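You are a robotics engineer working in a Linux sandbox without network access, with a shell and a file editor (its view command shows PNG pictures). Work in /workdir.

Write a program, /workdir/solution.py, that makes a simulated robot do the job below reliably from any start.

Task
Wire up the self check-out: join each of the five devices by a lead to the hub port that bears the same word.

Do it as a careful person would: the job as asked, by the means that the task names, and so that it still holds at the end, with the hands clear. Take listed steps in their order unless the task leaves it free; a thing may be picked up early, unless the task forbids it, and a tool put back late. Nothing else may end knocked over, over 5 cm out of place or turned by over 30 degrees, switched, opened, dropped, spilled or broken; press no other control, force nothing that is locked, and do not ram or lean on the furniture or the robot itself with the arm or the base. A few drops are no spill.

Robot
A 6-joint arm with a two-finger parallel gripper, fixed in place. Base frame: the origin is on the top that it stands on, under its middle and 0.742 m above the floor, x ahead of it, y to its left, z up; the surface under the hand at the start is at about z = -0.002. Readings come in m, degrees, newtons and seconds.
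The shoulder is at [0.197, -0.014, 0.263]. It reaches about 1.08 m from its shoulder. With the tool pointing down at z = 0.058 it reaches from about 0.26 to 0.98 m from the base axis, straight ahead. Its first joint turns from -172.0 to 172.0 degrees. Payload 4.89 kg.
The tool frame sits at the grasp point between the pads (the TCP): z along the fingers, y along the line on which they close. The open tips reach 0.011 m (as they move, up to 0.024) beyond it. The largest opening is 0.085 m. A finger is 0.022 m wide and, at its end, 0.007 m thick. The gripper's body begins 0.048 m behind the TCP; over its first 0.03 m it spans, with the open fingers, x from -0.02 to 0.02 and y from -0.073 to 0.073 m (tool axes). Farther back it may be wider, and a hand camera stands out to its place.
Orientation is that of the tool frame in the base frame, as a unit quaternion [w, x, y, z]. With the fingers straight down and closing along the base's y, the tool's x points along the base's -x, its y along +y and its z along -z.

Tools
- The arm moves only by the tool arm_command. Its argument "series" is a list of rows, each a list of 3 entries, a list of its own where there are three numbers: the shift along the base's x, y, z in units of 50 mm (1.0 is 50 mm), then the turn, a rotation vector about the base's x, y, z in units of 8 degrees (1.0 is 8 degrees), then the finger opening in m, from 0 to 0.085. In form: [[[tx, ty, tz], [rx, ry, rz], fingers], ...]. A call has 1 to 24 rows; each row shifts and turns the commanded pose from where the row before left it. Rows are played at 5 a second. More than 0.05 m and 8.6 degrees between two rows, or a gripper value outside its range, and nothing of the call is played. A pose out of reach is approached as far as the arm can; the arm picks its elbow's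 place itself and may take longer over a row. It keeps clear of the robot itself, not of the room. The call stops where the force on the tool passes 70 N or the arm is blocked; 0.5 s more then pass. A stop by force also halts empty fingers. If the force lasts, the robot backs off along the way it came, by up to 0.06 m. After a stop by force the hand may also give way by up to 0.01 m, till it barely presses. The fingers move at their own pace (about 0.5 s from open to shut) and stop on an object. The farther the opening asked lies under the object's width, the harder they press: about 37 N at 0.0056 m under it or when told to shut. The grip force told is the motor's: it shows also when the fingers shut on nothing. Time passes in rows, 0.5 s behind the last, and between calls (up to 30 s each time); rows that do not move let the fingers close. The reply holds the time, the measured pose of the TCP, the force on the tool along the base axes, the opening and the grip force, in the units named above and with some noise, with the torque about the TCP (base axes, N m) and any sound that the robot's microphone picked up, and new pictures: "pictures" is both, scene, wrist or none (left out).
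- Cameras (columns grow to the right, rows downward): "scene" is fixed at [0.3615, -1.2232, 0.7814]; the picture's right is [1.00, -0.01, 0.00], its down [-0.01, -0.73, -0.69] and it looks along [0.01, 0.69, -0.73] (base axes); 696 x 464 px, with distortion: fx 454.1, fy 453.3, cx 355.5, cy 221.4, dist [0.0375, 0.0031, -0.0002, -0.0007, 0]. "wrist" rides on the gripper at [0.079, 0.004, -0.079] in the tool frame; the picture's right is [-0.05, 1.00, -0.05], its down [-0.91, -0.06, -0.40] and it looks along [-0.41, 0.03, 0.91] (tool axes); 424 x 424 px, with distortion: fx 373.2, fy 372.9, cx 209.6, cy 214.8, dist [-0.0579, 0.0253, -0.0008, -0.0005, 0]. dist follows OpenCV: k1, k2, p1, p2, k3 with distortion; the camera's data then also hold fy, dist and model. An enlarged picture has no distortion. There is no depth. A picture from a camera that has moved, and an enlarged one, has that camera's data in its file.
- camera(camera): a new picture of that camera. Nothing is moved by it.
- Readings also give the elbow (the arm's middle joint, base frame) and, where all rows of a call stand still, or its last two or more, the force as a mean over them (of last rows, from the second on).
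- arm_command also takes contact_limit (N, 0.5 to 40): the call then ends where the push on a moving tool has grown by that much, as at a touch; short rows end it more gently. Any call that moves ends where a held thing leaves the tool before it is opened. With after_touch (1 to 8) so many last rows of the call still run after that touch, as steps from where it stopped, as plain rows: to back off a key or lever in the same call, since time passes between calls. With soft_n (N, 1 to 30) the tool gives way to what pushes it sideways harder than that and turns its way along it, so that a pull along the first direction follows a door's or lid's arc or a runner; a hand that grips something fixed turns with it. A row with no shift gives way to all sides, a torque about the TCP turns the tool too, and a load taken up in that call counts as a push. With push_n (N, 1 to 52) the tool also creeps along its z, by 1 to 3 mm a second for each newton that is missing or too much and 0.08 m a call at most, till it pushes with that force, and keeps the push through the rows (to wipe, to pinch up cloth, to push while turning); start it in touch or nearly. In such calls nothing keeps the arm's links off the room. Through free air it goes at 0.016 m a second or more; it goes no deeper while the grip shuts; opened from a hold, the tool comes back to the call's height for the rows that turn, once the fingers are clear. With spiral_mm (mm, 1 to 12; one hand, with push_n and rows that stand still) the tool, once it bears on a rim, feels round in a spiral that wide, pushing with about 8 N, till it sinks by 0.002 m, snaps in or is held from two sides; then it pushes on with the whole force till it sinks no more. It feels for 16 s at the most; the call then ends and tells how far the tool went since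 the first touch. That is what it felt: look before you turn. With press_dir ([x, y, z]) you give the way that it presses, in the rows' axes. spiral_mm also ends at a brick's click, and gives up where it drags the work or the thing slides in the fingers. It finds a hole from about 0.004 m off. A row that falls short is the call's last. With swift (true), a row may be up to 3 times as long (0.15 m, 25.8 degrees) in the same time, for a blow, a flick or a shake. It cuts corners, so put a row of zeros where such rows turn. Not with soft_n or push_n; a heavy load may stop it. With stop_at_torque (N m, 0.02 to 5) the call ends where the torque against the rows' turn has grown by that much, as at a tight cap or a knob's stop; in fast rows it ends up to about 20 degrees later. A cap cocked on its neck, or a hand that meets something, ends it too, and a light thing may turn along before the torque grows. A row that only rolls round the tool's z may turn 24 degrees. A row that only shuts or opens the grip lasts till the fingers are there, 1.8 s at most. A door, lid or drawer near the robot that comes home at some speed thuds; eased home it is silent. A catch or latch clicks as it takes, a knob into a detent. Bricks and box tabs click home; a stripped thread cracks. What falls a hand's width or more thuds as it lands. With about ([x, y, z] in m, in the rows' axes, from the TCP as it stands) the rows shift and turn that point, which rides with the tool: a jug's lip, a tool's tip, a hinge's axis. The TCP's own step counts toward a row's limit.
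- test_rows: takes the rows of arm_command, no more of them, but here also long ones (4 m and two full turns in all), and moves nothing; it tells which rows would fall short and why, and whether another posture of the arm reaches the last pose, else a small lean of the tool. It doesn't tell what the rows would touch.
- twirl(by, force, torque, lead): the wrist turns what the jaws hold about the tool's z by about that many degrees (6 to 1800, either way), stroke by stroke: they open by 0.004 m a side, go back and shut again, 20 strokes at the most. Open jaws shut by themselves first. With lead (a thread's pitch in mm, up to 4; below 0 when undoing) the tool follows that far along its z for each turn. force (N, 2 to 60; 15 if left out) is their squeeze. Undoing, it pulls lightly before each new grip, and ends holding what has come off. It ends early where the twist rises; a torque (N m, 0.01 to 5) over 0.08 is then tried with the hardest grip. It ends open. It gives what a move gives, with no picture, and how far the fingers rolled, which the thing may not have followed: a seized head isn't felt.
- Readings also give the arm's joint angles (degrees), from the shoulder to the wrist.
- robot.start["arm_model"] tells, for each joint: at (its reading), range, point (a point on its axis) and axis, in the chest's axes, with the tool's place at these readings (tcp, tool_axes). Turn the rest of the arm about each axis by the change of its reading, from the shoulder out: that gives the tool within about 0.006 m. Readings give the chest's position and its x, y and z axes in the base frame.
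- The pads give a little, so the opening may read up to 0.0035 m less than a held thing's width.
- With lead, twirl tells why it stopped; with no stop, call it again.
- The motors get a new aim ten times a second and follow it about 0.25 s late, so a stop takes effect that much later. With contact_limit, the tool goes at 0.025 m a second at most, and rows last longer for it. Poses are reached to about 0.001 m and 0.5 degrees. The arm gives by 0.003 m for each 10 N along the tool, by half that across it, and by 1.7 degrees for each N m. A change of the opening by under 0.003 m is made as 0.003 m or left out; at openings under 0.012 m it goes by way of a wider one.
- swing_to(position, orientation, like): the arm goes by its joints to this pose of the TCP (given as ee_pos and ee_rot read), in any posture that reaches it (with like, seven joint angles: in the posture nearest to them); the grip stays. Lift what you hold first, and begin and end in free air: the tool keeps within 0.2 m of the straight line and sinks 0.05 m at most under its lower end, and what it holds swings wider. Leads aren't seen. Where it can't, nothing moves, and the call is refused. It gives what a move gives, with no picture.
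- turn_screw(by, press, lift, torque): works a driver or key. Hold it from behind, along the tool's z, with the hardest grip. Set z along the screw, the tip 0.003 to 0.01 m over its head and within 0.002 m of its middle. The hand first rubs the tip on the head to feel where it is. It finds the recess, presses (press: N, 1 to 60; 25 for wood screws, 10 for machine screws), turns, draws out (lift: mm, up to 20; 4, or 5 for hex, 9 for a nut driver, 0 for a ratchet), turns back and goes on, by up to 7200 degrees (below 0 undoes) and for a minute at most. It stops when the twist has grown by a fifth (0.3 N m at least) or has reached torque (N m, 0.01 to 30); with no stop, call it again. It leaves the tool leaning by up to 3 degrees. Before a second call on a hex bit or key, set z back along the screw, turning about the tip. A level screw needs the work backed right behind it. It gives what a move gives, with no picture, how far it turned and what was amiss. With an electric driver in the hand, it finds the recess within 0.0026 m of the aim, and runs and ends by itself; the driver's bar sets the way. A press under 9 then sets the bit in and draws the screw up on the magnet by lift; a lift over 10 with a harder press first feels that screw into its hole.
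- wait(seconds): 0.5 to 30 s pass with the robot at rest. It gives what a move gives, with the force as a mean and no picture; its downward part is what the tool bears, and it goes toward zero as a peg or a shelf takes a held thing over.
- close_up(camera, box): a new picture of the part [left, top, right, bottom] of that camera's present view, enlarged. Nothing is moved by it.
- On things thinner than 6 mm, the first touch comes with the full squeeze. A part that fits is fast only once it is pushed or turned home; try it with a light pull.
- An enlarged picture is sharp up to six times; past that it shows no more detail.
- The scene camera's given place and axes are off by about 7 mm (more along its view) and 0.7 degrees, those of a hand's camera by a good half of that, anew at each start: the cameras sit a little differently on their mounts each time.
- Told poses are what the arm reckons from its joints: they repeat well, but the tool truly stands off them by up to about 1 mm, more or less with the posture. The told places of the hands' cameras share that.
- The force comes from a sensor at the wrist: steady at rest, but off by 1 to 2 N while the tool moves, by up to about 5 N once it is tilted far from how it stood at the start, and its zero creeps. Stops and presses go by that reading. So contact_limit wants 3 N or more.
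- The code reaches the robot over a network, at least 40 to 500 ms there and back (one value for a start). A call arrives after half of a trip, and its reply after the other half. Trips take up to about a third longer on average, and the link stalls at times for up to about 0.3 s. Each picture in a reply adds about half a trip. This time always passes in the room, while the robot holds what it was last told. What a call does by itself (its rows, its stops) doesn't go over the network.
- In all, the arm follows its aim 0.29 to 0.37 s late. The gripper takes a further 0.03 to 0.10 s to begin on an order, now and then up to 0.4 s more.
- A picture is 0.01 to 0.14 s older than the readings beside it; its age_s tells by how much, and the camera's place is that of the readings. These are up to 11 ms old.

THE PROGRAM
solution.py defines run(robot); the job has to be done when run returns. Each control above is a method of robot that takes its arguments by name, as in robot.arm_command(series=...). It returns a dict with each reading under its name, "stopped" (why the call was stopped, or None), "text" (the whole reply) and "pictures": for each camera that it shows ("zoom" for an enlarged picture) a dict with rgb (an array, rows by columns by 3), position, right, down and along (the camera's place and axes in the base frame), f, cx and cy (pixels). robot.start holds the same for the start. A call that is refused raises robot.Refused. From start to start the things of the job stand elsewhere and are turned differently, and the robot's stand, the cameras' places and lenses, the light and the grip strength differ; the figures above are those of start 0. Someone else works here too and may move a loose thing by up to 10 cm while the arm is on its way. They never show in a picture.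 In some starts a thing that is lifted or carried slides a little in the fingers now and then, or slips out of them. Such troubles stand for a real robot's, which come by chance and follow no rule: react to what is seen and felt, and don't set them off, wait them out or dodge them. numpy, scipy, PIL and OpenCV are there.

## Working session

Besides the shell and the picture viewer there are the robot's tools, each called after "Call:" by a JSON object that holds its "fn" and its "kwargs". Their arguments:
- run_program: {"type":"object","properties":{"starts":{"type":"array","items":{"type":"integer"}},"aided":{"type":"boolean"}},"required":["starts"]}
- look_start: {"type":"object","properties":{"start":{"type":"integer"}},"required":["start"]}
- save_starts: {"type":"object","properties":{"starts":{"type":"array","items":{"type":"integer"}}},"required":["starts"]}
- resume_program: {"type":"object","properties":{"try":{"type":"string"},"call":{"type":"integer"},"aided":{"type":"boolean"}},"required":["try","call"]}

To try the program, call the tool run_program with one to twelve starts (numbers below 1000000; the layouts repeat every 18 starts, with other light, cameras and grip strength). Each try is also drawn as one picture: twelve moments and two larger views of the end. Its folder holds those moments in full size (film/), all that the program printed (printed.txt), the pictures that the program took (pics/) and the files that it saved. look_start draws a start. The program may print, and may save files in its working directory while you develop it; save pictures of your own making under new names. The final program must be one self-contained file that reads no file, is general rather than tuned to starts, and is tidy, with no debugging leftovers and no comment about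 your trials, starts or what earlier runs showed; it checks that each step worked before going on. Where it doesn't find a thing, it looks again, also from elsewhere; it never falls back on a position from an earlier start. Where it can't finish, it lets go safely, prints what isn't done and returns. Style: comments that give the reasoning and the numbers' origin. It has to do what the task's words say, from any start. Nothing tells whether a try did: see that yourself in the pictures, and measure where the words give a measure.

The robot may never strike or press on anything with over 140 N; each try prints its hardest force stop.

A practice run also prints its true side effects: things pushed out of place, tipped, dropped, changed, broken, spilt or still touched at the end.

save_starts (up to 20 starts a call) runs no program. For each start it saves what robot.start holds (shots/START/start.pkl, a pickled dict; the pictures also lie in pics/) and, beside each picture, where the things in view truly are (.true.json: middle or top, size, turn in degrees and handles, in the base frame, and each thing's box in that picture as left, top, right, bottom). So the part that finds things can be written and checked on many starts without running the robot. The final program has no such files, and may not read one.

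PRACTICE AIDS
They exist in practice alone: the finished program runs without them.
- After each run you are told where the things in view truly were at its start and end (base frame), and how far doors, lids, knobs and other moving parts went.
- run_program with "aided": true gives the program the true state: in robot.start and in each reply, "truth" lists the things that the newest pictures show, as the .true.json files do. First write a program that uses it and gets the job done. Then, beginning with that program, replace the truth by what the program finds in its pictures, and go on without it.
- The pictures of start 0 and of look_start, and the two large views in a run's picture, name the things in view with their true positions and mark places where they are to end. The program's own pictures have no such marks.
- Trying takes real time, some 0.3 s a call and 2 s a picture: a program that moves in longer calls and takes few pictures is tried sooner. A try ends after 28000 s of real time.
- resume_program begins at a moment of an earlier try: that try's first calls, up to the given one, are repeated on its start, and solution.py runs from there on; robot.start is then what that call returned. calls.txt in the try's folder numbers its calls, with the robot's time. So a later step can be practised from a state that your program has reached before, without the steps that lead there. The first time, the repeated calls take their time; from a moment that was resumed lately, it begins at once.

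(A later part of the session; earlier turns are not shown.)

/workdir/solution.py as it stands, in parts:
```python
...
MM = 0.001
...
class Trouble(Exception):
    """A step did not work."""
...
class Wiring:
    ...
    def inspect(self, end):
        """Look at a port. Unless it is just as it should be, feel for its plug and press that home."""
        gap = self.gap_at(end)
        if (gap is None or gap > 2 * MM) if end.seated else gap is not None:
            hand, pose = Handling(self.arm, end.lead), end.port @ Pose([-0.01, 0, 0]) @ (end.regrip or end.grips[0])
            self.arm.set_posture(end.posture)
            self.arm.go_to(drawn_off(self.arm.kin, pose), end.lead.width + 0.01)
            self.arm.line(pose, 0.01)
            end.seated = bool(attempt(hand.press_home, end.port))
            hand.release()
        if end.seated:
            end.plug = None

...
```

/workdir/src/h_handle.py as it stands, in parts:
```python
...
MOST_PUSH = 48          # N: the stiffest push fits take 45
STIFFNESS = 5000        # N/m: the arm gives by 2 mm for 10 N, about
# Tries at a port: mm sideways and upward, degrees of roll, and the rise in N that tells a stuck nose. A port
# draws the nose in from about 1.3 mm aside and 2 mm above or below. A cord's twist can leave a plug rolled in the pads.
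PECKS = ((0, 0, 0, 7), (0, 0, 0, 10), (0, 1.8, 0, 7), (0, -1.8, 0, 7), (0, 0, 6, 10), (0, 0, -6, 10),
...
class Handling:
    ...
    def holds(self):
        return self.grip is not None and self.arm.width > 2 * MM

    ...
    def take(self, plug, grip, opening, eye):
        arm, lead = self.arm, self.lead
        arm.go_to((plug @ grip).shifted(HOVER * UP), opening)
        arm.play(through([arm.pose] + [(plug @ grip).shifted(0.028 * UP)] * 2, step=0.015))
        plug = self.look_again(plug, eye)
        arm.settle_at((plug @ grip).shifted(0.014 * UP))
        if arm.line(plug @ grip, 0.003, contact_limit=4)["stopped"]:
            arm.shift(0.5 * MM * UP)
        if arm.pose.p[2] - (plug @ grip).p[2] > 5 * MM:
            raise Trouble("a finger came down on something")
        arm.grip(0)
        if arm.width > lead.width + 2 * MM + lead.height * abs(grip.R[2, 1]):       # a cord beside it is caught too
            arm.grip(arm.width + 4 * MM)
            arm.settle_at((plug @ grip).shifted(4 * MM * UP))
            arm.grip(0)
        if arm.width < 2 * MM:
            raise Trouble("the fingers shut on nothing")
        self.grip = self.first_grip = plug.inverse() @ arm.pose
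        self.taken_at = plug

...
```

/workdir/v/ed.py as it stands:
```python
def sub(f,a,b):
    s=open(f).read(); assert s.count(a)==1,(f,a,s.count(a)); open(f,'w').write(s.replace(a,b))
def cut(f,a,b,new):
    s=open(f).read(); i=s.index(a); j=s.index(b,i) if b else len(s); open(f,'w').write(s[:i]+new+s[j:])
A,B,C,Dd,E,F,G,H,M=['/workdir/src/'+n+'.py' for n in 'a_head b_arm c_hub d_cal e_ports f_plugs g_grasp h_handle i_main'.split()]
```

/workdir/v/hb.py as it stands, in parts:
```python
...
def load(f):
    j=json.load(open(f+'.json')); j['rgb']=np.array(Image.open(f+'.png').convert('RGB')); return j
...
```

View /workdir/v/a.png

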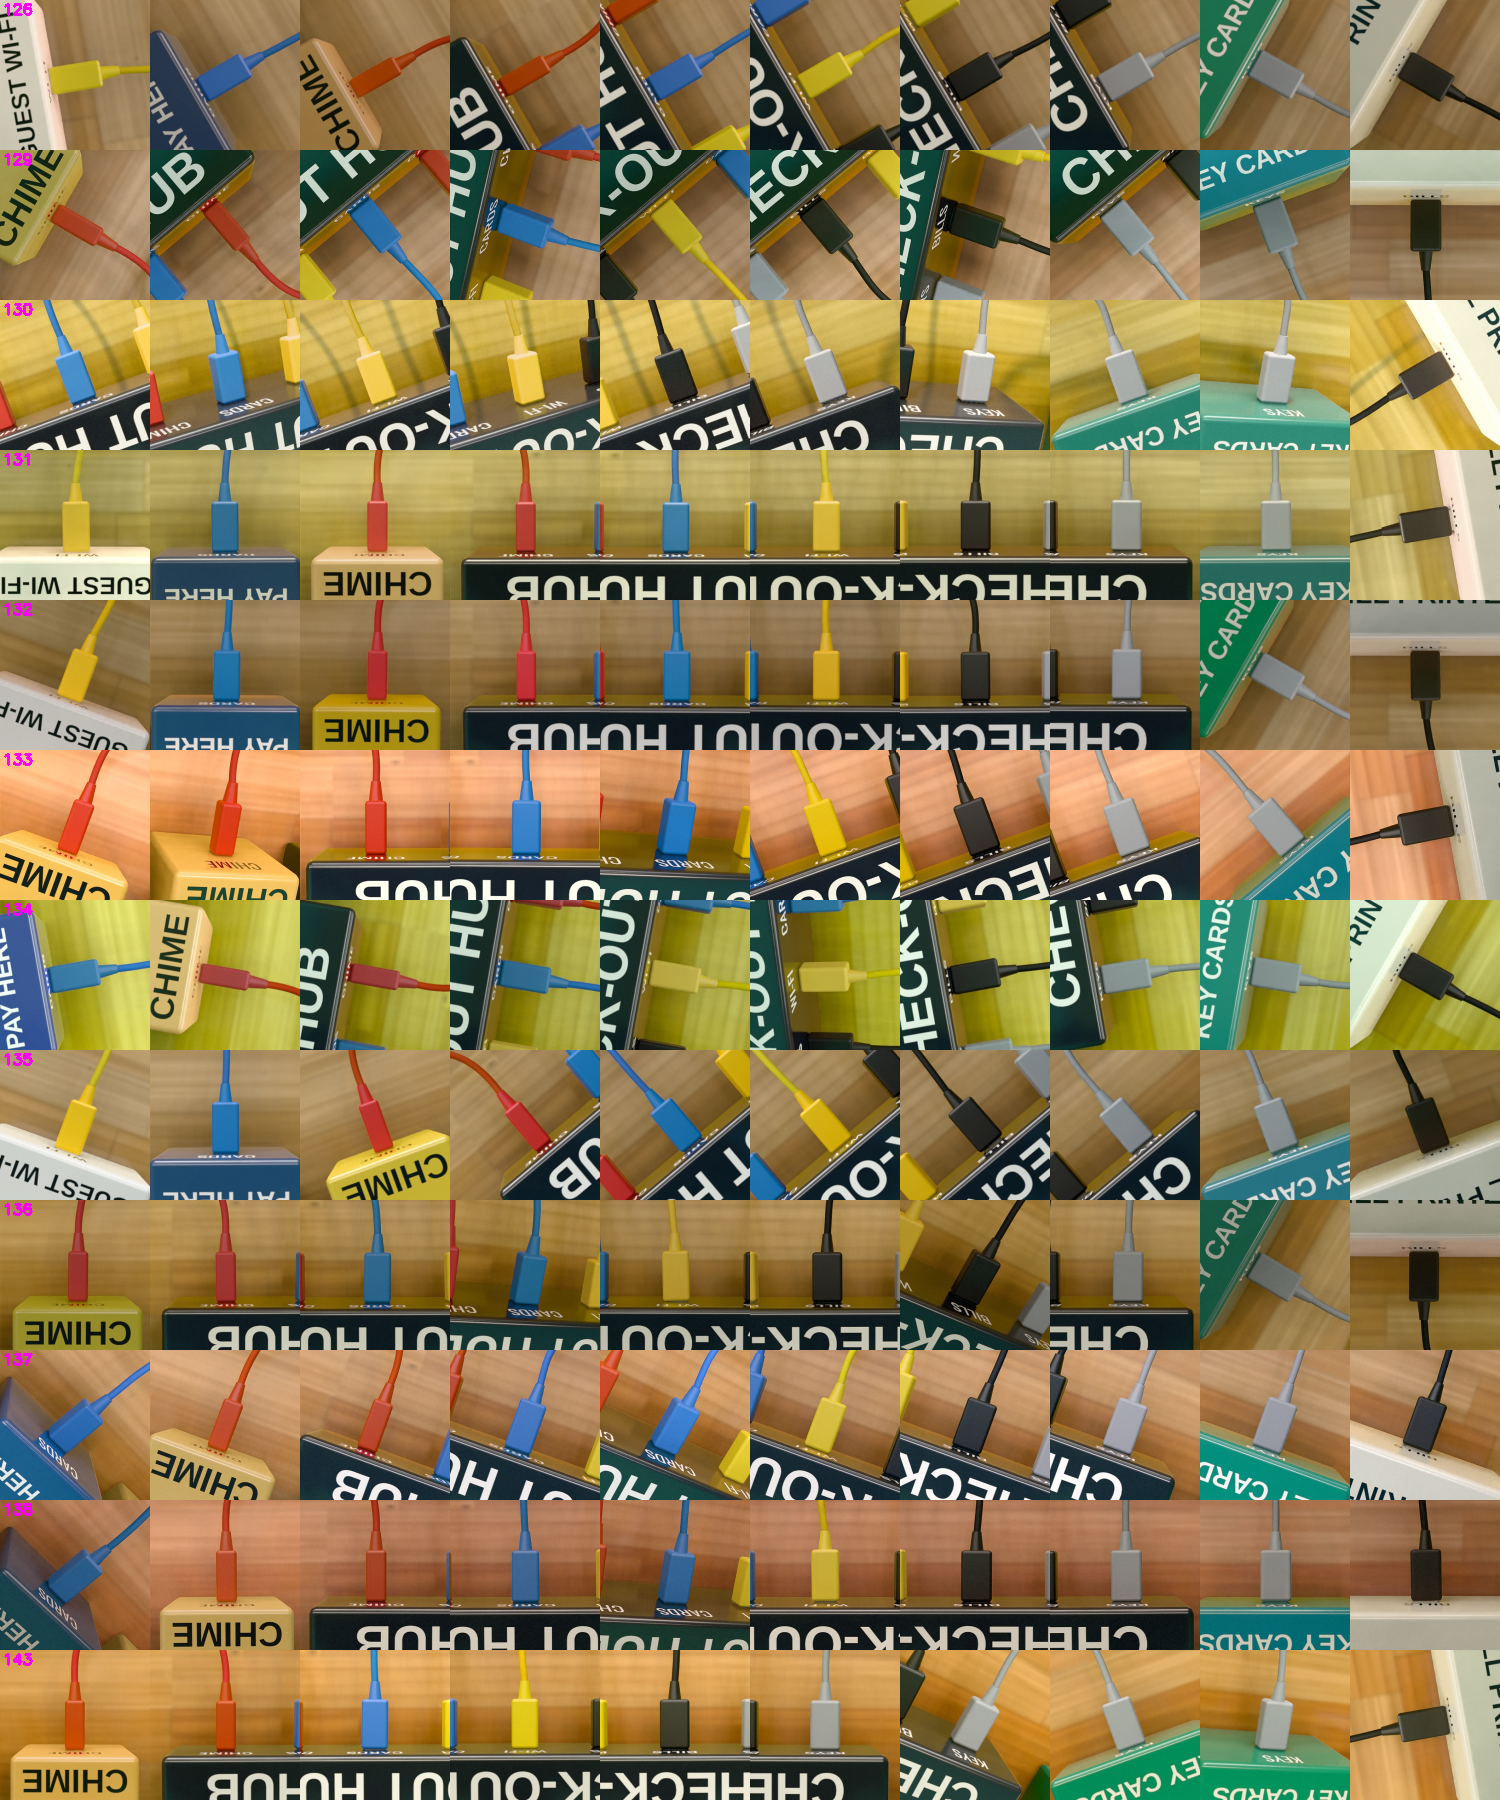

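```bash
cd /workdir && cat > v/un.py <<'EOF'
# close views (camera near the table) of an unaided run
import sys,glob,cv2,numpy as np,os,json
ims=[]
for r in sys.argv[2:]:
    d='/workdir/runs/'+r; S=int(sys.argv[1])
    fs=sorted(glob.glob(d+'/pics/*.png'),key=lambda f:int(os.path.basename(f).split('_')[0]))
    for f in fs:
        j=json.load(open(f[:-4]+'.json'))
        if j['position'][2]<0.17 and 'zoom' in f and int(os.path.basename(f).split('_')[0])>60 or f in fs[-13:-10]:
            im=cv2.resize((255*(cv2.imread(f)/255)**0.7).astype(np.uint8),(S,S),interpolation=cv2.INTER_AREA); cv2.putText(im,os.path.basename(f)[:3],(2,14),0,0.5,(255,0,255),2); ims.append(im)
n=1600//S; ims+=[ims[0]*0]*(-len(ims)%n)
cv2.imwrite('/workdir/v/a.png',np.vstack([np.hstack(ims[k:k+n]) for k in range(0,len(ims),n)]))
EOF
python3 v/un.py 200 030_start136; python3 - <<'EOF'
import pickle,glob,collections
C=collections.Counter()
for f in sorted(glob.glob('/workdir/runs/0*/log.pkl')):
    L=pickle.load(open(f,'rb')); prev=None
    for e in L:
        o=e.get('out',{})
        if 'grip_width' in o:
            w=round(o['grip_width']*1000,1)
            if w<6 and w!=prev: print(f[14:27],e['call'],e['tag'],w,o['grip_force'],end=' | ')
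            prev=w
EOF
```

```text
005_start0/lo 22 fingers 0.0 30.1 | 005_start10/l 22 fingers 0.0 27.6 | 005_start13/l 22 fingers 0.0 35.3 | 005_start15/l 22 fingers 0.0 22.6 | 005_start2/lo 22 fingers 0.0 21.6 | 005_start6/lo 22 fingers 0.0 18.5 | 005_start7/lo 22 fingers 0.0 27.8 | 005_start9/lo 22 fingers 0.0 31.9 | 011_start8/lo 50  4.9 23.1 | 011_start8/lo 64  3.2 22.7 | 014_start10/l 4  0.0 0.0 | 015_start10/l 6  0.0 27.7 | 020_start28/l 447 view 0.0 24.0 | 022_start30/l 9 look 2.3 31.2 | 022_start30/l 50 look 3.1 30.7 | 023_start46/l 434 view 0.0 30.8 | 023_start46/l 449 view 0.0 27.9 | 023_start46/l 492 view 2.9 37.9 | 023_start51/l 530 view 2.9 34.1 | 028_start111/ 569 look 2.7 31.0 | 028_start111/ 588 look 2.4 30.8 | 028_start111/ 697 look 2.4 31.0 | 028_start111/ 779 look 2.7 30.8 | 028_start111/ 795 look 3.3 30.8 | 028_start111/ 811 look 2.4 30.7 | 028_start111/ 833 look 2.4 31.3 | 028_start44/l 335 view 5.5 0.1 | 029_start111/ 14 look 3.3 31.0 | 029_start111/ 30 look 3.3 30.7 | 029_start111/ 46 look 3.3 31.1 | 029_start111/ 64 look 3.6 30.9 | 029_start111/ 86 look 3.3 31.0 | 029_start111/ 105 look 3.3 31.2 | 029_start111/ 119 look 2.4 31.2 | 
```

View /workdir/v/a.png

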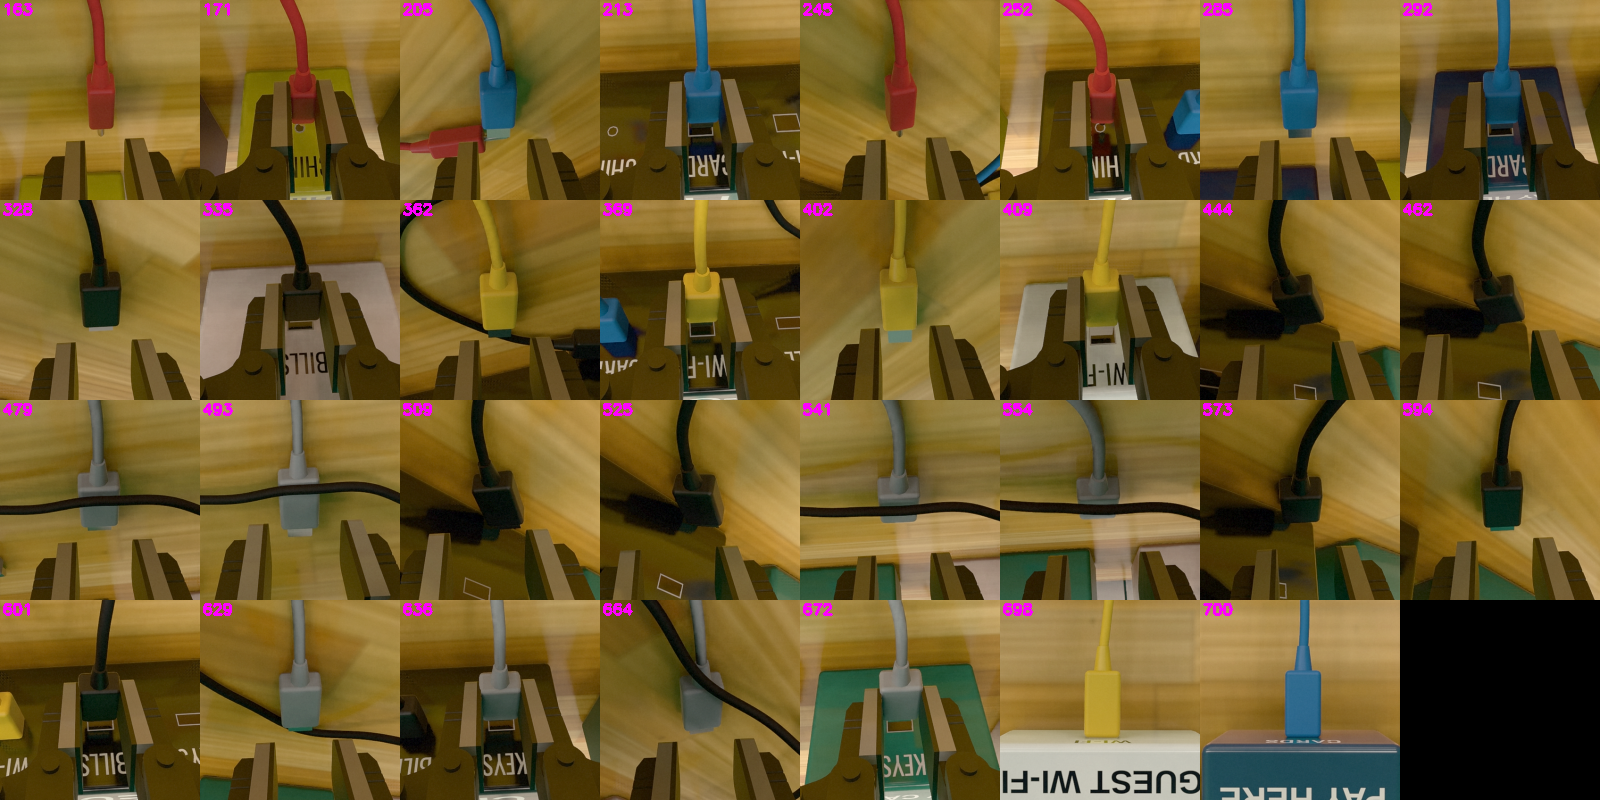

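```bash
cd /workdir && cp solution.py /tmp/solution_030.py && grep -n "2 \* MM" src/h_handle.py && python3 - <<'EOF'
exec(open('v/ed.py').read())
sub(H,'''STIFFNESS = 5000        # N/m: the arm gives by 2 mm for 10 N, about
''','''STIFFNESS = 5000        # N/m: the arm gives by 2 mm for 10 N, about
EMPTY = 1 * MM          # shut fingers read less than this; on a 5.3 mm cord, with the pads' give, at least 1.8 mm
''')
sub(H,'self.grip is not None and self.arm.width > 2 * MM','self.grip is not None and self.arm.width > EMPTY')
sub(H,'''        if arm.width < 2 * MM:
            raise Trouble("the fingers shut''','''        if arm.width < EMPTY:
            raise Trouble("the fingers shut''')
sub(M,'''        if (gap is None or gap > 2 * MM) if end.seated else gap is not None:
''','''        as_expected = gap is not None and gap < 2 * MM if end.seated else gap is None
        if end.grips and not as_expected:
''')
EOF
cat src/*.py > solution.py && python3 -c "import solution" && awk 'length>120' solution.py; python3 - <<'EOF'
import ast,re
s=open('/workdir/solution.py').read(); t=ast.parse(s)
names=[n.name for n in ast.walk(t) if isinstance(n,(ast.FunctionDef,ast.ClassDef))]+[x.id for n in t.body if isinstance(n,ast.Assign) for x in ast.walk(n.targets[0]) if isinstance(x,ast.Name)]
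print('unused:',[n for n in names if len(re.findall(r'\b'+n+r'\b',s))<2 and not n.startswith('__')])
print(re.findall(r'.*(?:truth|open\(|debug|trial|start \d|pickle).*',s))
EOF
```

```text
39:        return self.grip is not None and self.arm.width > 2 * MM
67:        fits = [fit_plug([view], self.lead, plug.shifted(sight * z / sight[2]), (0.15, 1.5, 0, 0, 0, 1), 2 * MM)
87:        if arm.width > lead.width + 2 * MM + lead.height * abs(grip.R[2, 1]):       # a cord beside it is caught too
91:        if arm.width < 2 * MM:
102:        plug, _ = fit_plug([view], self.lead, self.plug, (1.5, 0.5, 1, 0.1, 3, 0.5), 2 * MM)
141:            self.look_in_hand(0 if count == 1 else 2 * MM)
142:            before = port @ Pose([-nose - 2 * MM, y * MM, z * MM], turn((1, 0, 0), roll if slant < 0 else -roll))
170:        arm.settle_at(port @ Pose([2 * MM - lead.nose, 0, 0]) @ self.grip)
174:        home = arm.snaps > snaps or push > 30 and port.into(self.plug.p)[0] > -2 * MM
227:            if lead.height - 1 * MM < arm.width < lead.width - 2 * MM:
unused: ['run']
[]
```

Call:
{"fn": "run_program", "kwargs": {"starts": [1801,3602,5413,7214,9015,10816,18003,36006,54010,72009,90000,180008]}}

```text
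start 1801: the program ran to its end; ended at 919 s after 597 calls; force stops 0; side effects: none; picture: runs/031_start1801/film.png
truly, at the start (base frame, m): grey lead middle [0.216, -0.36, -0.007]; grey plug middle [0.272, -0.43, -0.004], turned -100.0 degrees; grey plug middle [0.286, -0.325, -0.004], turned -117.0 degrees; black lead middle [0.222, -0.287, -0.006]; black plug middle [0.328, -0.448, -0.004], turned -126.0 degrees; black plug middle [0.352, -0.197, -0.004], turned -110.0 degrees; yellow lead middle [0.041, -0.697, -0.007]; yellow plug middle [0.128, -0.441, -0.003], turned -104.0 degrees; yellow plug middle [0.155, -0.946, -0.003], turned -78.0 degrees; blue lead middle [0.123, -0.637, -0.007]; blue plug middle [0.212, -0.562, -0.003], turned -119.0 degrees; blue plug middle [0.236, -0.756, -0.003], turned -94.0 degrees; red lead middle [0.138, -0.663, -0.007]; red plug middle [0.179, -0.604, -0.003], turned -84.0 degrees; red plug middle [0.214, -0.703, -0.003], turned -85.0 degrees
truly, at the end (base frame, m): grey lead middle [0.285, -0.358, 0.025]; grey plug middle [0.34, -0.425, 0.031], turned -99.0 degrees; grey plug middle [0.358, -0.309, 0.031], turned -99.0 degrees; black lead middle [0.247, -0.309, 0.007]; black plug middle [0.333, -0.473, 0.031], turned -99.0 degrees; black plug middle [0.38, -0.171, 0.033], turned -99.0 degrees; yellow lead middle [0.147, -0.707, 0.002]; yellow plug middle [0.327, -0.521, 0.031], turned -99.0 degrees; yellow plug middle [0.263, -0.937, 0.031], turned -99.0 degrees; blue lead middle [0.205, -0.679, 0.008]; blue plug middle [0.32, -0.569, 0.031], turned -99.0 degrees; blue plug middle [0.282, -0.82, 0.032], turned -99.0 degrees; red lead middle [0.246, -0.659, 0.027]; red plug middle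 [0.313, -0.617, 0.031], turned -99.0 degrees; red plug middle [0.297, -0.717, 0.032], turned -99.0 degrees
All five leads are plugged in at both ends.

start 3602: the program ran to its end; ended at 781 s after 530 calls; force stops 0; side effects: none; picture: runs/031_start3602/film.png
truly, at the start (base frame, m): grey lead middle [0.749, -0.308, -0.001]; grey plug middle [0.718, -0.368, 0.002], turned -159.0 degrees; grey plug middle [0.771, -0.377, 0.002], turned 153.0 degrees; black lead middle [0.744, -0.216, -0.001]; black plug middle [0.622, -0.349, 0.002], turned -167.0 degrees; black plug middle [0.882, -0.347, 0.002], turned -168.0 degrees; yellow lead middle [0.327, -0.127, -0.001]; yellow plug middle [0.581, -0.211, 0.003], turned -106.0 degrees; yellow plug middle [0.218, -0.297, 0.003], turned -151.0 degrees; blue lead middle [0.413, -0.186, -0.001]; blue plug middle [0.503, -0.302, 0.003], turned 159.0 degrees; blue plug middle [0.294, -0.269, 0.003], turned -178.0 degrees; red lead middle [0.402, -0.326, -0.001]; red plug middle [0.396, -0.404, 0.002], turned 138.0 degrees; red plug middle [0.314, -0.324, 0.002], turned 113.0 degrees
truly, at the end (base frame, m): grey lead middle [0.707, -0.397, 0.032]; grey plug middle [0.643, -0.455, 0.038], turned 175.0 degrees; grey plug middle [0.758, -0.468, 0.038], turned 174.0 degrees; black lead middle [0.768, -0.346, 0.013]; black plug middle [0.593, -0.45, 0.038], turned 174.0 degrees; black plug middle [0.897, -0.483, 0.038], turned 174.0 degrees; yellow lead middle [0.342, -0.279, 0.008]; yellow plug middle [0.544, -0.447, 0.038], turned 174.0 degrees; yellow plug middle [0.126, -0.403, 0.038], turned 174.0 degrees; blue lead middle [0.377, -0.337, 0.014]; blue plug middle [0.494, -0.442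, 0.038], turned 174.0 degrees; blue plug middle [0.243, -0.416, 0.038], turned 174.0 degrees; red lead middle [0.402, -0.372, 0.033]; red plug middle [0.445, -0.437, 0.038], turned 174.0 degrees; red plug middle [0.347, -0.427, 0.038], turned 174.0 degrees
All five leads are plugged in at both ends.

start 5413: the program ran to its end; ended at 959 s after 602 calls; force stops 0; side effects: none; picture: runs/031_start5413/film.png
truly, at the start (base frame, m): grey lead middle [0.667, -0.387, -0.006]; grey plug middle [0.659, -0.452, -0.003], turned -129.0 degrees; grey plug middle [0.74, -0.433, -0.003], turned -162.0 degrees; black lead middle [0.714, -0.378, -0.006]; black plug middle [0.533, -0.436, -0.003], turned -176.0 degrees; black plug middle [0.853, -0.523, -0.003], turned 167.0 degrees; yellow lead middle [0.299, -0.205, -0.006]; yellow plug middle [0.529, -0.318, -0.002], turned -163.0 degrees; yellow plug middle [0.07, -0.382, -0.002], turned 160.0 degrees; blue lead middle [0.4, -0.344, -0.005]; blue plug middle [0.466, -0.475, -0.002], turned 133.0 degrees; blue plug middle [0.245, -0.391, -0.002], turned 155.0 degrees; red lead middle [0.428, -0.411, -0.006]; red plug middle [0.375, -0.46, -0.002], turned 94.0 degrees; red plug middle [0.371, -0.402, -0.002], turned 133.0 degrees
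truly, at the end (base frame, m): grey lead middle [0.656, -0.452, 0.027]; grey plug middle [0.587, -0.507, 0.032], turned 172.0 degrees; grey plug middle [0.705, -0.524, 0.033], turned 172.0 degrees; black lead middle [0.715, -0.413, 0.007]; black plug middle [0.54, -0.5, 0.032], turned 172.0 degrees; black plug middle [0.843, -0.545, 0.033], turned 172.0 degrees; yellow lead middle [0.303, -0.32, 0.004]; yellow plug middle [0.491, -0.494, 0.033], turned 172.0 degrees; yellow plug middle [0.076, -0.432, 0.033], turned 171.0 degrees; blue lead middle [0.328, -0.37, 0.009]; blue plug middle [0.444, -0.487, 0.033], turned 171.0 degrees; blue plug middle [0.193, -0.45, 0.033], turned 172.0 degrees; red lead middle [0.355, -0.414, 0.029]; red plug middle [0.396, -0.481, 0.033], turned 172.0 degrees; red plug middle [0.296, -0.465, 0.033], turned 171.0 degrees
the arm fell short
All five leads are plugged in at both ends.

start 7214: the program ran to its end; ended at 794 s after 595 calls; force stops 0; side effects: none; picture: runs/031_start7214/film.png
truly, at the start (base frame, m): grey lead middle [0.212, -0.368, 0.001]; grey plug middle [0.287, -0.412, 0.004], turned -78.0 degrees; grey plug middle [0.264, -0.299, 0.004], turned -79.0 degrees; black lead middle [0.137, -0.401, 0.001]; black plug middle [0.296, -0.496, 0.004], turned -36.0 degrees; black plug middle [0.174, -0.23, 0.004], turned -68.0 degrees; yellow lead middle [0.111, -0.707, 0.001]; yellow plug middle [0.142, -0.568, 0.005], turned -133.0 degrees; yellow plug middle [0.332, -0.885, 0.005], turned -95.0 degrees; blue lead middle [0.217, -0.669, 0.002]; blue plug middle [0.318, -0.55, 0.005], turned -93.0 degrees; blue plug middle [0.32, -0.805, 0.005], turned -102.0 degrees; red lead middle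 [0.221, -0.743, 0.002]; red plug middle [0.225, -0.658, 0.005], turned -35.0 degrees; red plug middle [0.279, -0.731, 0.005], turned -22.0 degrees
truly, at the end (base frame, m): grey lead middle [0.27, -0.361, 0.034]; grey plug middle [0.337, -0.418, 0.038], turned -87.0 degrees; grey plug middle [0.329, -0.296, 0.039], turned -87.0 degrees; black lead middle [0.221, -0.3, 0.014]; black plug middle [0.34, -0.464, 0.038], turned -87.0 degrees; black plug middle [0.321, -0.157, 0.038], turned -86.0 degrees; yellow lead middle [0.215, -0.734, 0.01]; yellow plug middle [0.345, -0.511, 0.038], turned -87.0 degrees; yellow plug middle [0.37, -0.93, 0.038], turned -87.0 degrees; blue lead middle [0.259, -0.691, 0.015]; blue plug middle [0.348, -0.557, 0.038], turned -86.0 degrees; blue plug middle [0.364, -0.812, 0.038], turned -87.0 degrees; red lead middle [0.297, -0.66, 0.033]; red plug middle [0.351, -0.603, 0.038], turned -86.0 degrees; red plug middle [0.356, -0.708, 0.038], turned -86.0 degrees
the arm met something on its way; looking again
All five leads are plugged in at both ends.

start 9015: the program ran to its end; ended at 769 s after 545 calls; force stops 0; side effects: none; picture: runs/031_start9015/film.png
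truly, at the start (base frame, m): grey lead middle [0.151, -0.372, -0.002]; grey plug middle [0.164, -0.45, -0.001], turned -124.0 degrees; grey plug middle [0.253, -0.345, -0.001], turned -84.0 degrees; black lead middle [0.176, -0.301, -0.001]; black plug middle [0.351, -0.434, -0.001], turned -95.0 degrees; black plug middle [0.208, -0.137, -0.001], turned -99.0 degrees; yellow lead middle [0.217, -0.696, -0.004]; yellow plug middle [0.326, -0.453, 0.0], turned -90.0 degrees; yellow plug middle [0.374, -0.871, 0.0], turned -86.0 degrees; blue lead middle [0.306, -0.675, -0.004]; blue plug middle [0.401, -0.558, 0.0], turned -88.0 degrees; blue plug middle [0.424, -0.77, 0.0], turned -80.0 degrees; red lead middle [0.298, -0.679, -0.004]; red plug middle [0.354, -0.646, 0.0], turned -112.0 degrees; red plug middle [0.355, -0.703, 0.0], turned -58.0 degrees
truly, at the end (base frame, m): grey lead middle [0.305, -0.318, 0.027]; grey plug middle [0.38, -0.365, 0.035], turned -81.0 degrees; grey plug middle [0.36, -0.25, 0.034], turned -80.0 degrees; black lead middle [0.254, -0.29, 0.015]; black plug middle [0.388, -0.414, 0.035], turned -81.0 degrees; black plug middle [0.337, -0.112, 0.035], turned -81.0 degrees; yellow lead middle [0.303, -0.708, 0.006]; yellow plug middle [0.397, -0.462, 0.035], turned -81.0 degrees; yellow plug middle [0.467, -0.876, 0.035], turned -81.0 degrees; blue lead middle [0.33, -0.651, 0.011]; blue plug middle [0.406, -0.51, 0.035], turned -81.0 degrees; blue plug middle [0.448, -0.76, 0.035], turned -81.0 degrees; red lead middle [0.363, -0.617, 0.029]; red plug middle [0.414, -0.558, 0.035], turned -81.0 degrees; red plug middle [0.431, -0.657, 0.035], turned -81.0 degrees
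All five leads are plugged in at both ends.

start 10816: the program ran to its end; ended at 753 s after 495 calls; force stops 0; side effects: none; picture: runs/031_start10816/film.png
truly, at the start (base frame, m): grey lead middle [0.715, -0.233, -0.001]; grey plug middle [0.694, -0.315, 0.002], turned -152.0 degrees; grey plug middle [0.798, -0.267, 0.002], turned -149.0 degrees; black lead middle [0.731, -0.195, -0.001]; black plug middle [0.59, -0.35, 0.002], turned 178.0 degrees; black plug middle [0.935, -0.243, 0.002], turned -129.0 degrees; yellow lead middle [0.328, -0.209, -0.001]; yellow plug middle [0.574, -0.293, 0.003], turned -167.0 degrees; yellow plug middle [0.168, -0.375, 0.003], turned -137.0 degrees; blue lead middle [0.42, -0.238, -0.001]; blue plug middle [0.542, -0.33, 0.003], turned -174.0 degrees; blue plug middle [0.293, -0.355, 0.003], turned 163.0 degrees; red lead middle [0.328, -0.268, 0.001]; red plug middle [0.394, -0.265, 0.002], turned -131.0 degrees; red plug middle [0.371, -0.324, 0.002], turned -102.0 degrees
truly, at the end (base frame, m): grey lead middle [0.708, -0.314, 0.032]; grey plug middle [0.654, -0.383, 0.037], turned -175.0 degrees; grey plug middle [0.771, -0.374, 0.037], turned -176.0 degrees; black lead middle [0.757, -0.268, 0.011]; black plug middle [0.605, -0.387, 0.037], turned -176.0 degrees; black plug middle [0.911, -0.364, 0.037], turned -175.0 degrees; yellow lead middle [0.335, -0.264, 0.008]; yellow plug middle [0.557, -0.393, 0.037], turned -175.0 degrees; yellow plug middle [0.138, -0.425, 0.037], turned -176.0 degrees; blue lead middle [0.373, -0.31, 0.013]; blue plug middle [0.508, -0.396, 0.037], turned -175.0 degrees; blue plug middle [0.255, -0.417, 0.037], turned -176.0 degrees; red lead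 middle [0.405, -0.344, 0.034]; red plug middle [0.459, -0.401, 0.037], turned -176.0 degrees; red plug middle [0.359, -0.408, 0.038], turned -175.0 degrees
All five leads are plugged in at both ends.

start 18003: the program ran to its end; ended at 1260 s after 697 calls; force stops 0; side effects: none; picture: runs/031_start18003/film.png
truly, at the start (base frame, m): grey lead middle [0.706, -0.464, -0.006]; grey plug middle [0.629, -0.464, -0.003], turned 121.0 degrees; grey plug middle [0.66, -0.518, -0.003], turned 99.0 degrees; black lead middle [0.715, -0.395, -0.006]; black plug middle [0.549, -0.464, -0.003], turned 150.0 degrees; black plug middle [0.807, -0.545, -0.003], turned 158.0 degrees; yellow lead middle [0.312, -0.27, -0.006]; yellow plug middle [0.495, -0.438, -0.002], turned 160.0 degrees; yellow plug middle [0.097, -0.332, -0.002], turned -172.0 degrees; blue lead middle [0.34, -0.263, -0.004]; blue plug middle [0.452, -0.37, -0.002], turned -172.0 degrees; blue plug middle [0.209, -0.363, -0.002], turned 169.0 degrees; red lead middle [0.316, -0.324, -0.006]; red plug middle [0.364, -0.386, -0.003], turned -179.0 degrees; red plug middle [0.276, -0.382, -0.003], turned -170.0 degrees
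truly, at the end (base frame, m): grey lead middle [0.62, -0.502, 0.026]; grey plug middle [0.548, -0.552, 0.032], turned 165.0 degrees; grey plug middle [0.664, -0.579, 0.032], turned 167.0 degrees; black lead middle [0.669, -0.472, 0.005]; black plug middle [0.501, -0.541, 0.032], turned 167.0 degrees; black plug middle [0.8, -0.611, 0.031], turned 167.0 degrees; yellow lead middle [0.286, -0.346, 0.003]; yellow plug middle [0.454, -0.532, 0.031], turned 167.0 degrees; yellow plug middle [0.045, -0.436, 0.032], turned 166.0 degrees; blue lead middle [0.306, -0.399, 0.007]; blue plug middle [0.407, -0.521, 0.032], turned 167.0 degrees; blue plug middle [0.159, -0.463, 0.032], turned 168.0 degrees; red lead middle [0.323, -0.441, 0.026]; red plug middle [0.36, -0.51, 0.032], turned 168.0 degrees; red plug middle [0.261, -0.487, 0.032], turned 168.0 degrees
the yellow lead at its device: no clear way
the yellow lead at its device: no clear way
the yellow lead at its device: no clear way
the yellow lead at its device: no clear way
the yellow lead at its device: no clear way
the yellow lead at its device: no clear way
the grey lead at the hub: no clear way
All five leads are plugged in at both ends.

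start 36006: the program ran to its end; ended at 700 s after 532 calls; force stops 0; side effects: none; picture: runs/031_start36006/film.png
truly, at the start (base frame, m): grey lead middle [0.703, -0.462, 0.001]; grey plug middle [0.622, -0.421, 0.004], turned 99.0 degrees; grey plug middle [0.654, -0.521, 0.004], turned 91.0 degrees; black lead middle [0.683, -0.349, 0.002]; black plug middle [0.481, -0.397, 0.004], turned 145.0 degrees; black plug middle [0.812, -0.506, 0.004], turned 177.0 degrees; yellow lead middle [0.347, -0.294, 0.002]; yellow plug middle [0.536, -0.469, 0.005], turned 167.0 degrees; yellow plug middle [0.115, -0.369, 0.005], turned 166.0 degrees; blue lead middle [0.337, -0.297, 0.004]; blue plug middle [0.405, -0.411, 0.005], turned 145.0 degrees; blue plug middle [0.19, -0.373, 0.005], turned 158.0 degrees; red lead middle [0.264, -0.365, 0.001]; red plug middle [0.303, -0.436, 0.004], turned 174.0 degrees; red plug middle [0.208, -0.409, 0.004], turned 173.0 degrees
truly, at the end (base frame, m): grey lead middle [0.607, -0.505, 0.03]; grey plug middle [0.531, -0.551, 0.037], turned 165.0 degrees; grey plug middle [0.649, -0.581, 0.038], turned 166.0 degrees; black lead middle [0.624, -0.486, 0.025]; black plug middle [0.485, -0.539, 0.038], turned 166.0 degrees; black plug middle [0.784, -0.617, 0.038], turned 166.0 degrees; yellow lead middle [0.289, -0.355, 0.011]; yellow plug middle [0.44, -0.529, 0.038], turned 165.0 degrees; yellow plug middle [0.034, -0.424, 0.038], turned 165.0 degrees; blue lead middle [0.293, -0.392, 0.015]; blue plug middle [0.395, -0.518, 0.038], turned 166.0 degrees; blue plug middle [0.147, -0.455, 0.038], turned 166.0 degrees; red lead middle [0.314, -0.436, 0.033]; red plug middle [0.35, -0.507,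 0.038], turned 166.0 degrees; red plug middle [0.249, -0.479, 0.038], turned 165.0 degrees
All five leads are plugged in at both ends.

start 54010: the program ran to its end; ended at 791 s after 550 calls; force stops 0; side effects: none; picture: runs/031_start54010/film.png
truly, at the start (base frame, m): grey lead middle [0.769, -0.269, -0.007]; grey plug middle [0.744, -0.357, -0.004], turned -171.0 degrees; grey plug middle [0.807, -0.313, -0.004], turned 168.0 degrees; black lead middle [0.701, -0.299, -0.006]; black plug middle [0.622, -0.43, -0.004], turned -115.0 degrees; black plug middle [0.917, -0.307, -0.004], turned -145.0 degrees; yellow lead middle [0.386, -0.234, -0.007]; yellow plug middle [0.59, -0.369, -0.003], turned 159.0 degrees; yellow plug middle [0.086, -0.329, -0.003], turned 133.0 degrees; blue lead middle [0.403, -0.269, -0.007]; blue plug middle [0.482, -0.342, -0.003], turned 127.0 degrees; blue plug middle [0.272, -0.378, -0.003], turned 173.0 degrees; red lead middle [0.398, -0.291, -0.007]; red plug middle [0.447, -0.335, -0.004], turned -176.0 degrees; red plug middle [0.367, -0.368, -0.004], turned -180.0 degrees
truly, at the end (base frame, m): grey lead middle [0.7, -0.365, 0.025]; grey plug middle [0.64, -0.43, 0.03], turned 180.0 degrees; grey plug middle [0.762, -0.429, 0.03], turned -179.0 degrees; black lead middle [0.745, -0.318, 0.004]; black plug middle [0.593, -0.43, 0.03], turned -179.0 degrees; black plug middle [0.902, -0.429, 0.029], turned -180.0 degrees; yellow lead middle [0.341, -0.29, 0.002]; yellow plug middle [0.546, -0.432, 0.029], turned -177.0 degrees; yellow plug middle [0.127, -0.435, 0.03], turned -180.0 degrees; blue lead middle [0.367, -0.336, 0.007]; blue plug middle [0.5, -0.433, 0.03], turned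 -180.0 degrees; blue plug middle [0.245, -0.435, 0.03], turned -180.0 degrees; red lead middle [0.4, -0.375, 0.025]; red plug middle [0.453, -0.434, 0.03], turned -180.0 degrees; red plug middle [0.349, -0.433, 0.03], turned 180.0 degrees
the black lead at the hub: the plug slipped out of the fingers
All five leads are plugged in at both ends.

start 72009: the program ran to its end; ended at 1284 s after 875 calls; force stops 0; side effects: none; picture: runs/031_start72009/film.png
truly, at the start (base frame, m): grey lead middle [0.218, -0.328, -0.004]; grey plug middle [0.289, -0.348, -0.001], turned -55.0 degrees; grey plug middle [0.266, -0.254, -0.001], turned -72.0 degrees; black lead middle [0.146, -0.224, -0.004]; black plug middle [0.214, -0.425, -0.001], turned -113.0 degrees; black plug middle [0.262, -0.085, -0.001], turned -124.0 degrees; yellow lead middle [0.092, -0.71, -0.004]; yellow plug middle [0.225, -0.503, 0.0], turned -89.0 degrees; yellow plug middle [0.244, -0.966, 0.0], turned -122.0 degrees; blue lead middle [0.085, -0.693, -0.004]; blue plug middle [0.176, -0.574, 0.0], turned -83.0 degrees; blue plug middle [0.186, -0.731, 0.0], turned -43.0 degrees; red lead middle [0.194, -0.649, -0.004]; red plug middle [0.252, -0.598, 0.0], turned -88.0 degrees; red plug middle [0.255, -0.696, 0.0], turned -88.0 degrees
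truly, at the end (base frame, m): grey lead middle [0.225, -0.323, 0.025]; grey plug middle [0.29, -0.382, 0.034], turned -89.0 degrees; grey plug middle [0.287, -0.262, 0.033], turned -88.0 degrees; black lead middle [0.196, -0.381, 0.02]; black plug middle [0.291, -0.429, 0.033], turned -89.0 degrees; black plug middle [0.24, -0.452, 0.021], turned 162.0 degrees; yellow lead middle [0.157, -0.689, 0.006]; yellow plug middle [0.294, -0.477, 0.034], turned -89.0 degrees; yellow plug middle [0.301, -0.897, 0.034], turned -89.0 degrees; blue lead middle [0.2, -0.654, 0.011]; blue plug middle [0.295, -0.524, 0.034], turned -89.0 degrees; blue plug middle [0.3, -0.779, 0.034], turned -89.0 degrees; red lead middle [0.238, -0.624, 0.03]; red plug middle [0.296, -0.572, 0.034], turned -89.0 degrees; red plug middle [0.297, -0.675, 0.034], turned -89.0 degrees
no clear way
no clear way
no clear way
no clear way
no clear way
no clear way
no clear way
no clear way
Not done: the black lead at its device.

start 90000: the program ran to its end; ended at 801 s after 546 calls; force stops 0; side effects: none; picture: runs/031_start90000/film.png
truly, at the start (base frame, m): grey lead middle [0.33, -0.25, 0.001]; grey plug middle [0.395, -0.307, 0.004], turned -95.0 degrees; grey plug middle [0.392, -0.221, 0.004], turned -117.0 degrees; black lead middle [0.248, -0.232, 0.001]; black plug middle [0.327, -0.394, 0.004], turned -102.0 degrees; black plug middle [0.397, -0.094, 0.004], turned -88.0 degrees; yellow lead middle [0.33, -0.689, 0.001]; yellow plug middle [0.438, -0.431, 0.004], turned -58.0 degrees; yellow plug middle [0.489, -0.922, 0.004], turned -98.0 degrees; blue lead middle [0.349, -0.699, 0.002]; blue plug middle [0.347, -0.53, 0.004], turned -48.0 degrees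; blue plug middle [0.49, -0.728, 0.004], turned -36.0 degrees; red lead middle [0.408, -0.613, 0.001]; red plug middle [0.434, -0.546, 0.004], turned -58.0 degrees; red plug middle [0.465, -0.594, 0.004], turned -25.0 degrees
truly, at the end (base frame, m): grey lead middle [0.4, -0.299, 0.033]; grey plug middle [0.475, -0.344, 0.038], turned -78.0 degrees; grey plug middle [0.449, -0.226, 0.038], turned -78.0 degrees; black lead middle [0.347, -0.264, 0.012]; black plug middle [0.485, -0.39, 0.038], turned -78.0 degrees; black plug middle [0.42, -0.089, 0.037], turned -77.0 degrees; yellow lead middle [0.402, -0.664, 0.01]; yellow plug middle [0.497, -0.436, 0.038], turned -77.0 degrees; yellow plug middle [0.585, -0.846, 0.038], turned -78.0 degrees; blue lead middle [0.439, -0.626, 0.015]; blue plug middle [0.507, -0.482, 0.038], turned -78.0 degrees; blue plug middle [0.561, -0.731, 0.038], turned -78.0 degrees; red lead middle [0.471, -0.591, 0.034]; red plug middle [0.517, -0.528, 0.038], turned -77.0 degrees; red plug middle [0.538, -0.629, 0.038], turned -78.0 degrees
All five leads are plugged in at both ends.

start 180008: the program ran to its end; ended at 846 s after 578 calls; force stops 0; side effects: none; picture: runs/031_start180008/film.png
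truly, at the start (base frame, m): grey lead middle [0.265, -0.335, -0.003]; grey plug middle [0.35, -0.366, 0.0], turned -99.0 degrees; grey plug middle [0.314, -0.285, 0.0], turned -86.0 degrees; black lead middle [0.231, -0.289, -0.003]; black plug middle [0.352, -0.433, 0.0], turned -86.0 degrees; black plug middle [0.329, -0.129, 0.0], turned -86.0 degrees; yellow lead middle [0.291, -0.736, -0.002]; yellow plug middle [0.383, -0.576, 0.001], turned -94.0 degrees; yellow plug middle [0.488, -0.932, 0.0], turned -99.0 degrees; blue lead middle [0.252, -0.686, -0.001]; blue plug middle [0.365, -0.548, 0.0], turned -81.0 degrees; blue plug middle [0.332, -0.792, 0.001], turned -68.0 degrees; red lead middle [0.373, -0.71, -0.003]; red plug middle [0.403, -0.635, 0.0], turned -57.0 degrees; red plug middle [0.443, -0.724, 0.0], turned -56.0 degrees
truly, at the end (base frame, m): grey lead middle [0.394, -0.343, 0.027]; grey plug middle [0.462, -0.398, 0.033], turned -86.0 degrees; grey plug middle [0.453, -0.276, 0.033], turned -86.0 degrees; black lead middle [0.346, -0.297, 0.009]; black plug middle [0.465, -0.444, 0.033], turned -86.0 degrees; black plug middle [0.444, -0.136, 0.033], turned -86.0 degrees; yellow lead middle [0.366, -0.727, 0.007]; yellow plug middle [0.47, -0.49, 0.033], turned -86.0 degrees; yellow plug middle [0.5, -0.91, 0.033], turned -85.0 degrees; blue lead middle [0.384, -0.667, 0.012]; blue plug middle [0.474, -0.537, 0.033], turned -86.0 degrees; blue plug middle [0.493, -0.792, 0.033], turned -86.0 degrees; red lead middle [0.423, -0.639, 0.029]; red plug middle [0.478, -0.583, 0.033], turned -86.0 degrees; red plug middle [0.484, -0.688, 0.033], turned -86.0 degrees
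All five leads are plugged in at both ends.
```

View /workdir/runs/031_start72009/film.png

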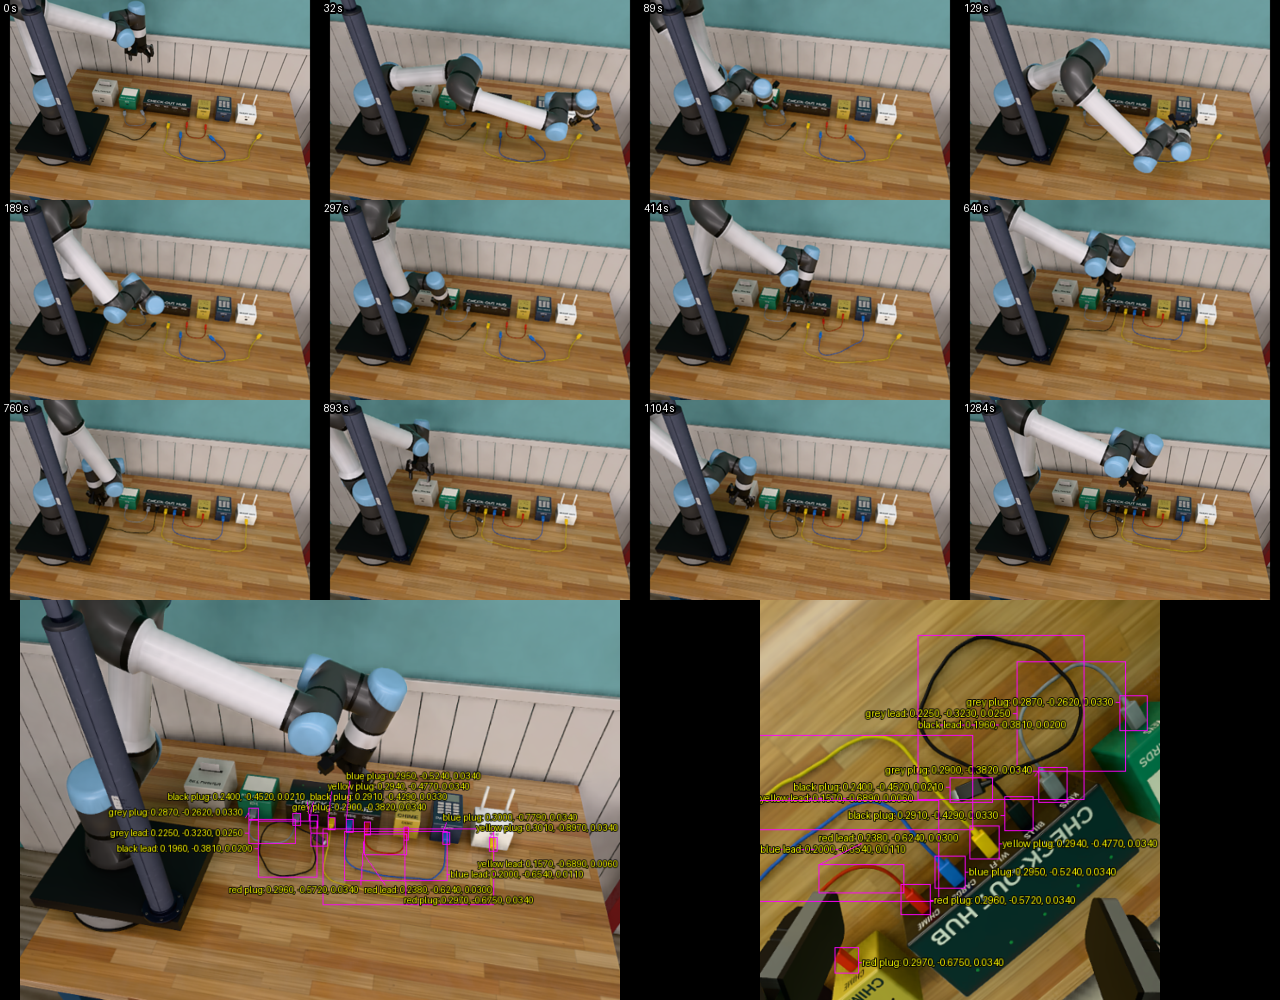

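```bash
cd /workdir && cp solution.py /tmp/solution_031.py; python3 v/un.py 160 031_start72009; head -30 runs/031_start7214/calls.txt | tr '\n' ';'; ls runs/031_start7214/pics | grep scene
```

```text
1 0.1 s camera;2 0.2 s camera;3 2.5 s arm_command;4 3.5 s arm_command;5 7.4 s arm_command;6 7.4 s camera;7 10.5 s arm_command;8 10.6 s camera;9 11.9 s camera;10 16.7 s arm_command;11 16.8 s camera;12 19.4 s arm_command;13 20.8 s arm_command;14 21.9 s arm_command;15 22.8 s arm_command;16 23.8 s arm_command;17 24.7 s arm_command;18 25.7 s arm_command;19 26.6 s arm_command;20 27.9 s arm_command;21 30.2 s arm_command;22 30.2 s camera;23 34.7 s arm_command;24 34.8 s camera;25 36.1 s camera;26 40.5 s arm_command;27 40.6 s camera;28 44.7 s arm_command;29 44.8 s camera;30 46.0 s camera;000_scene.json
000_scene.png
002_scene.json
002_scene.png
029_scene.json
029_scene.png
035_scene.json
035_scene.png
047_scene.json
047_scene.png
```

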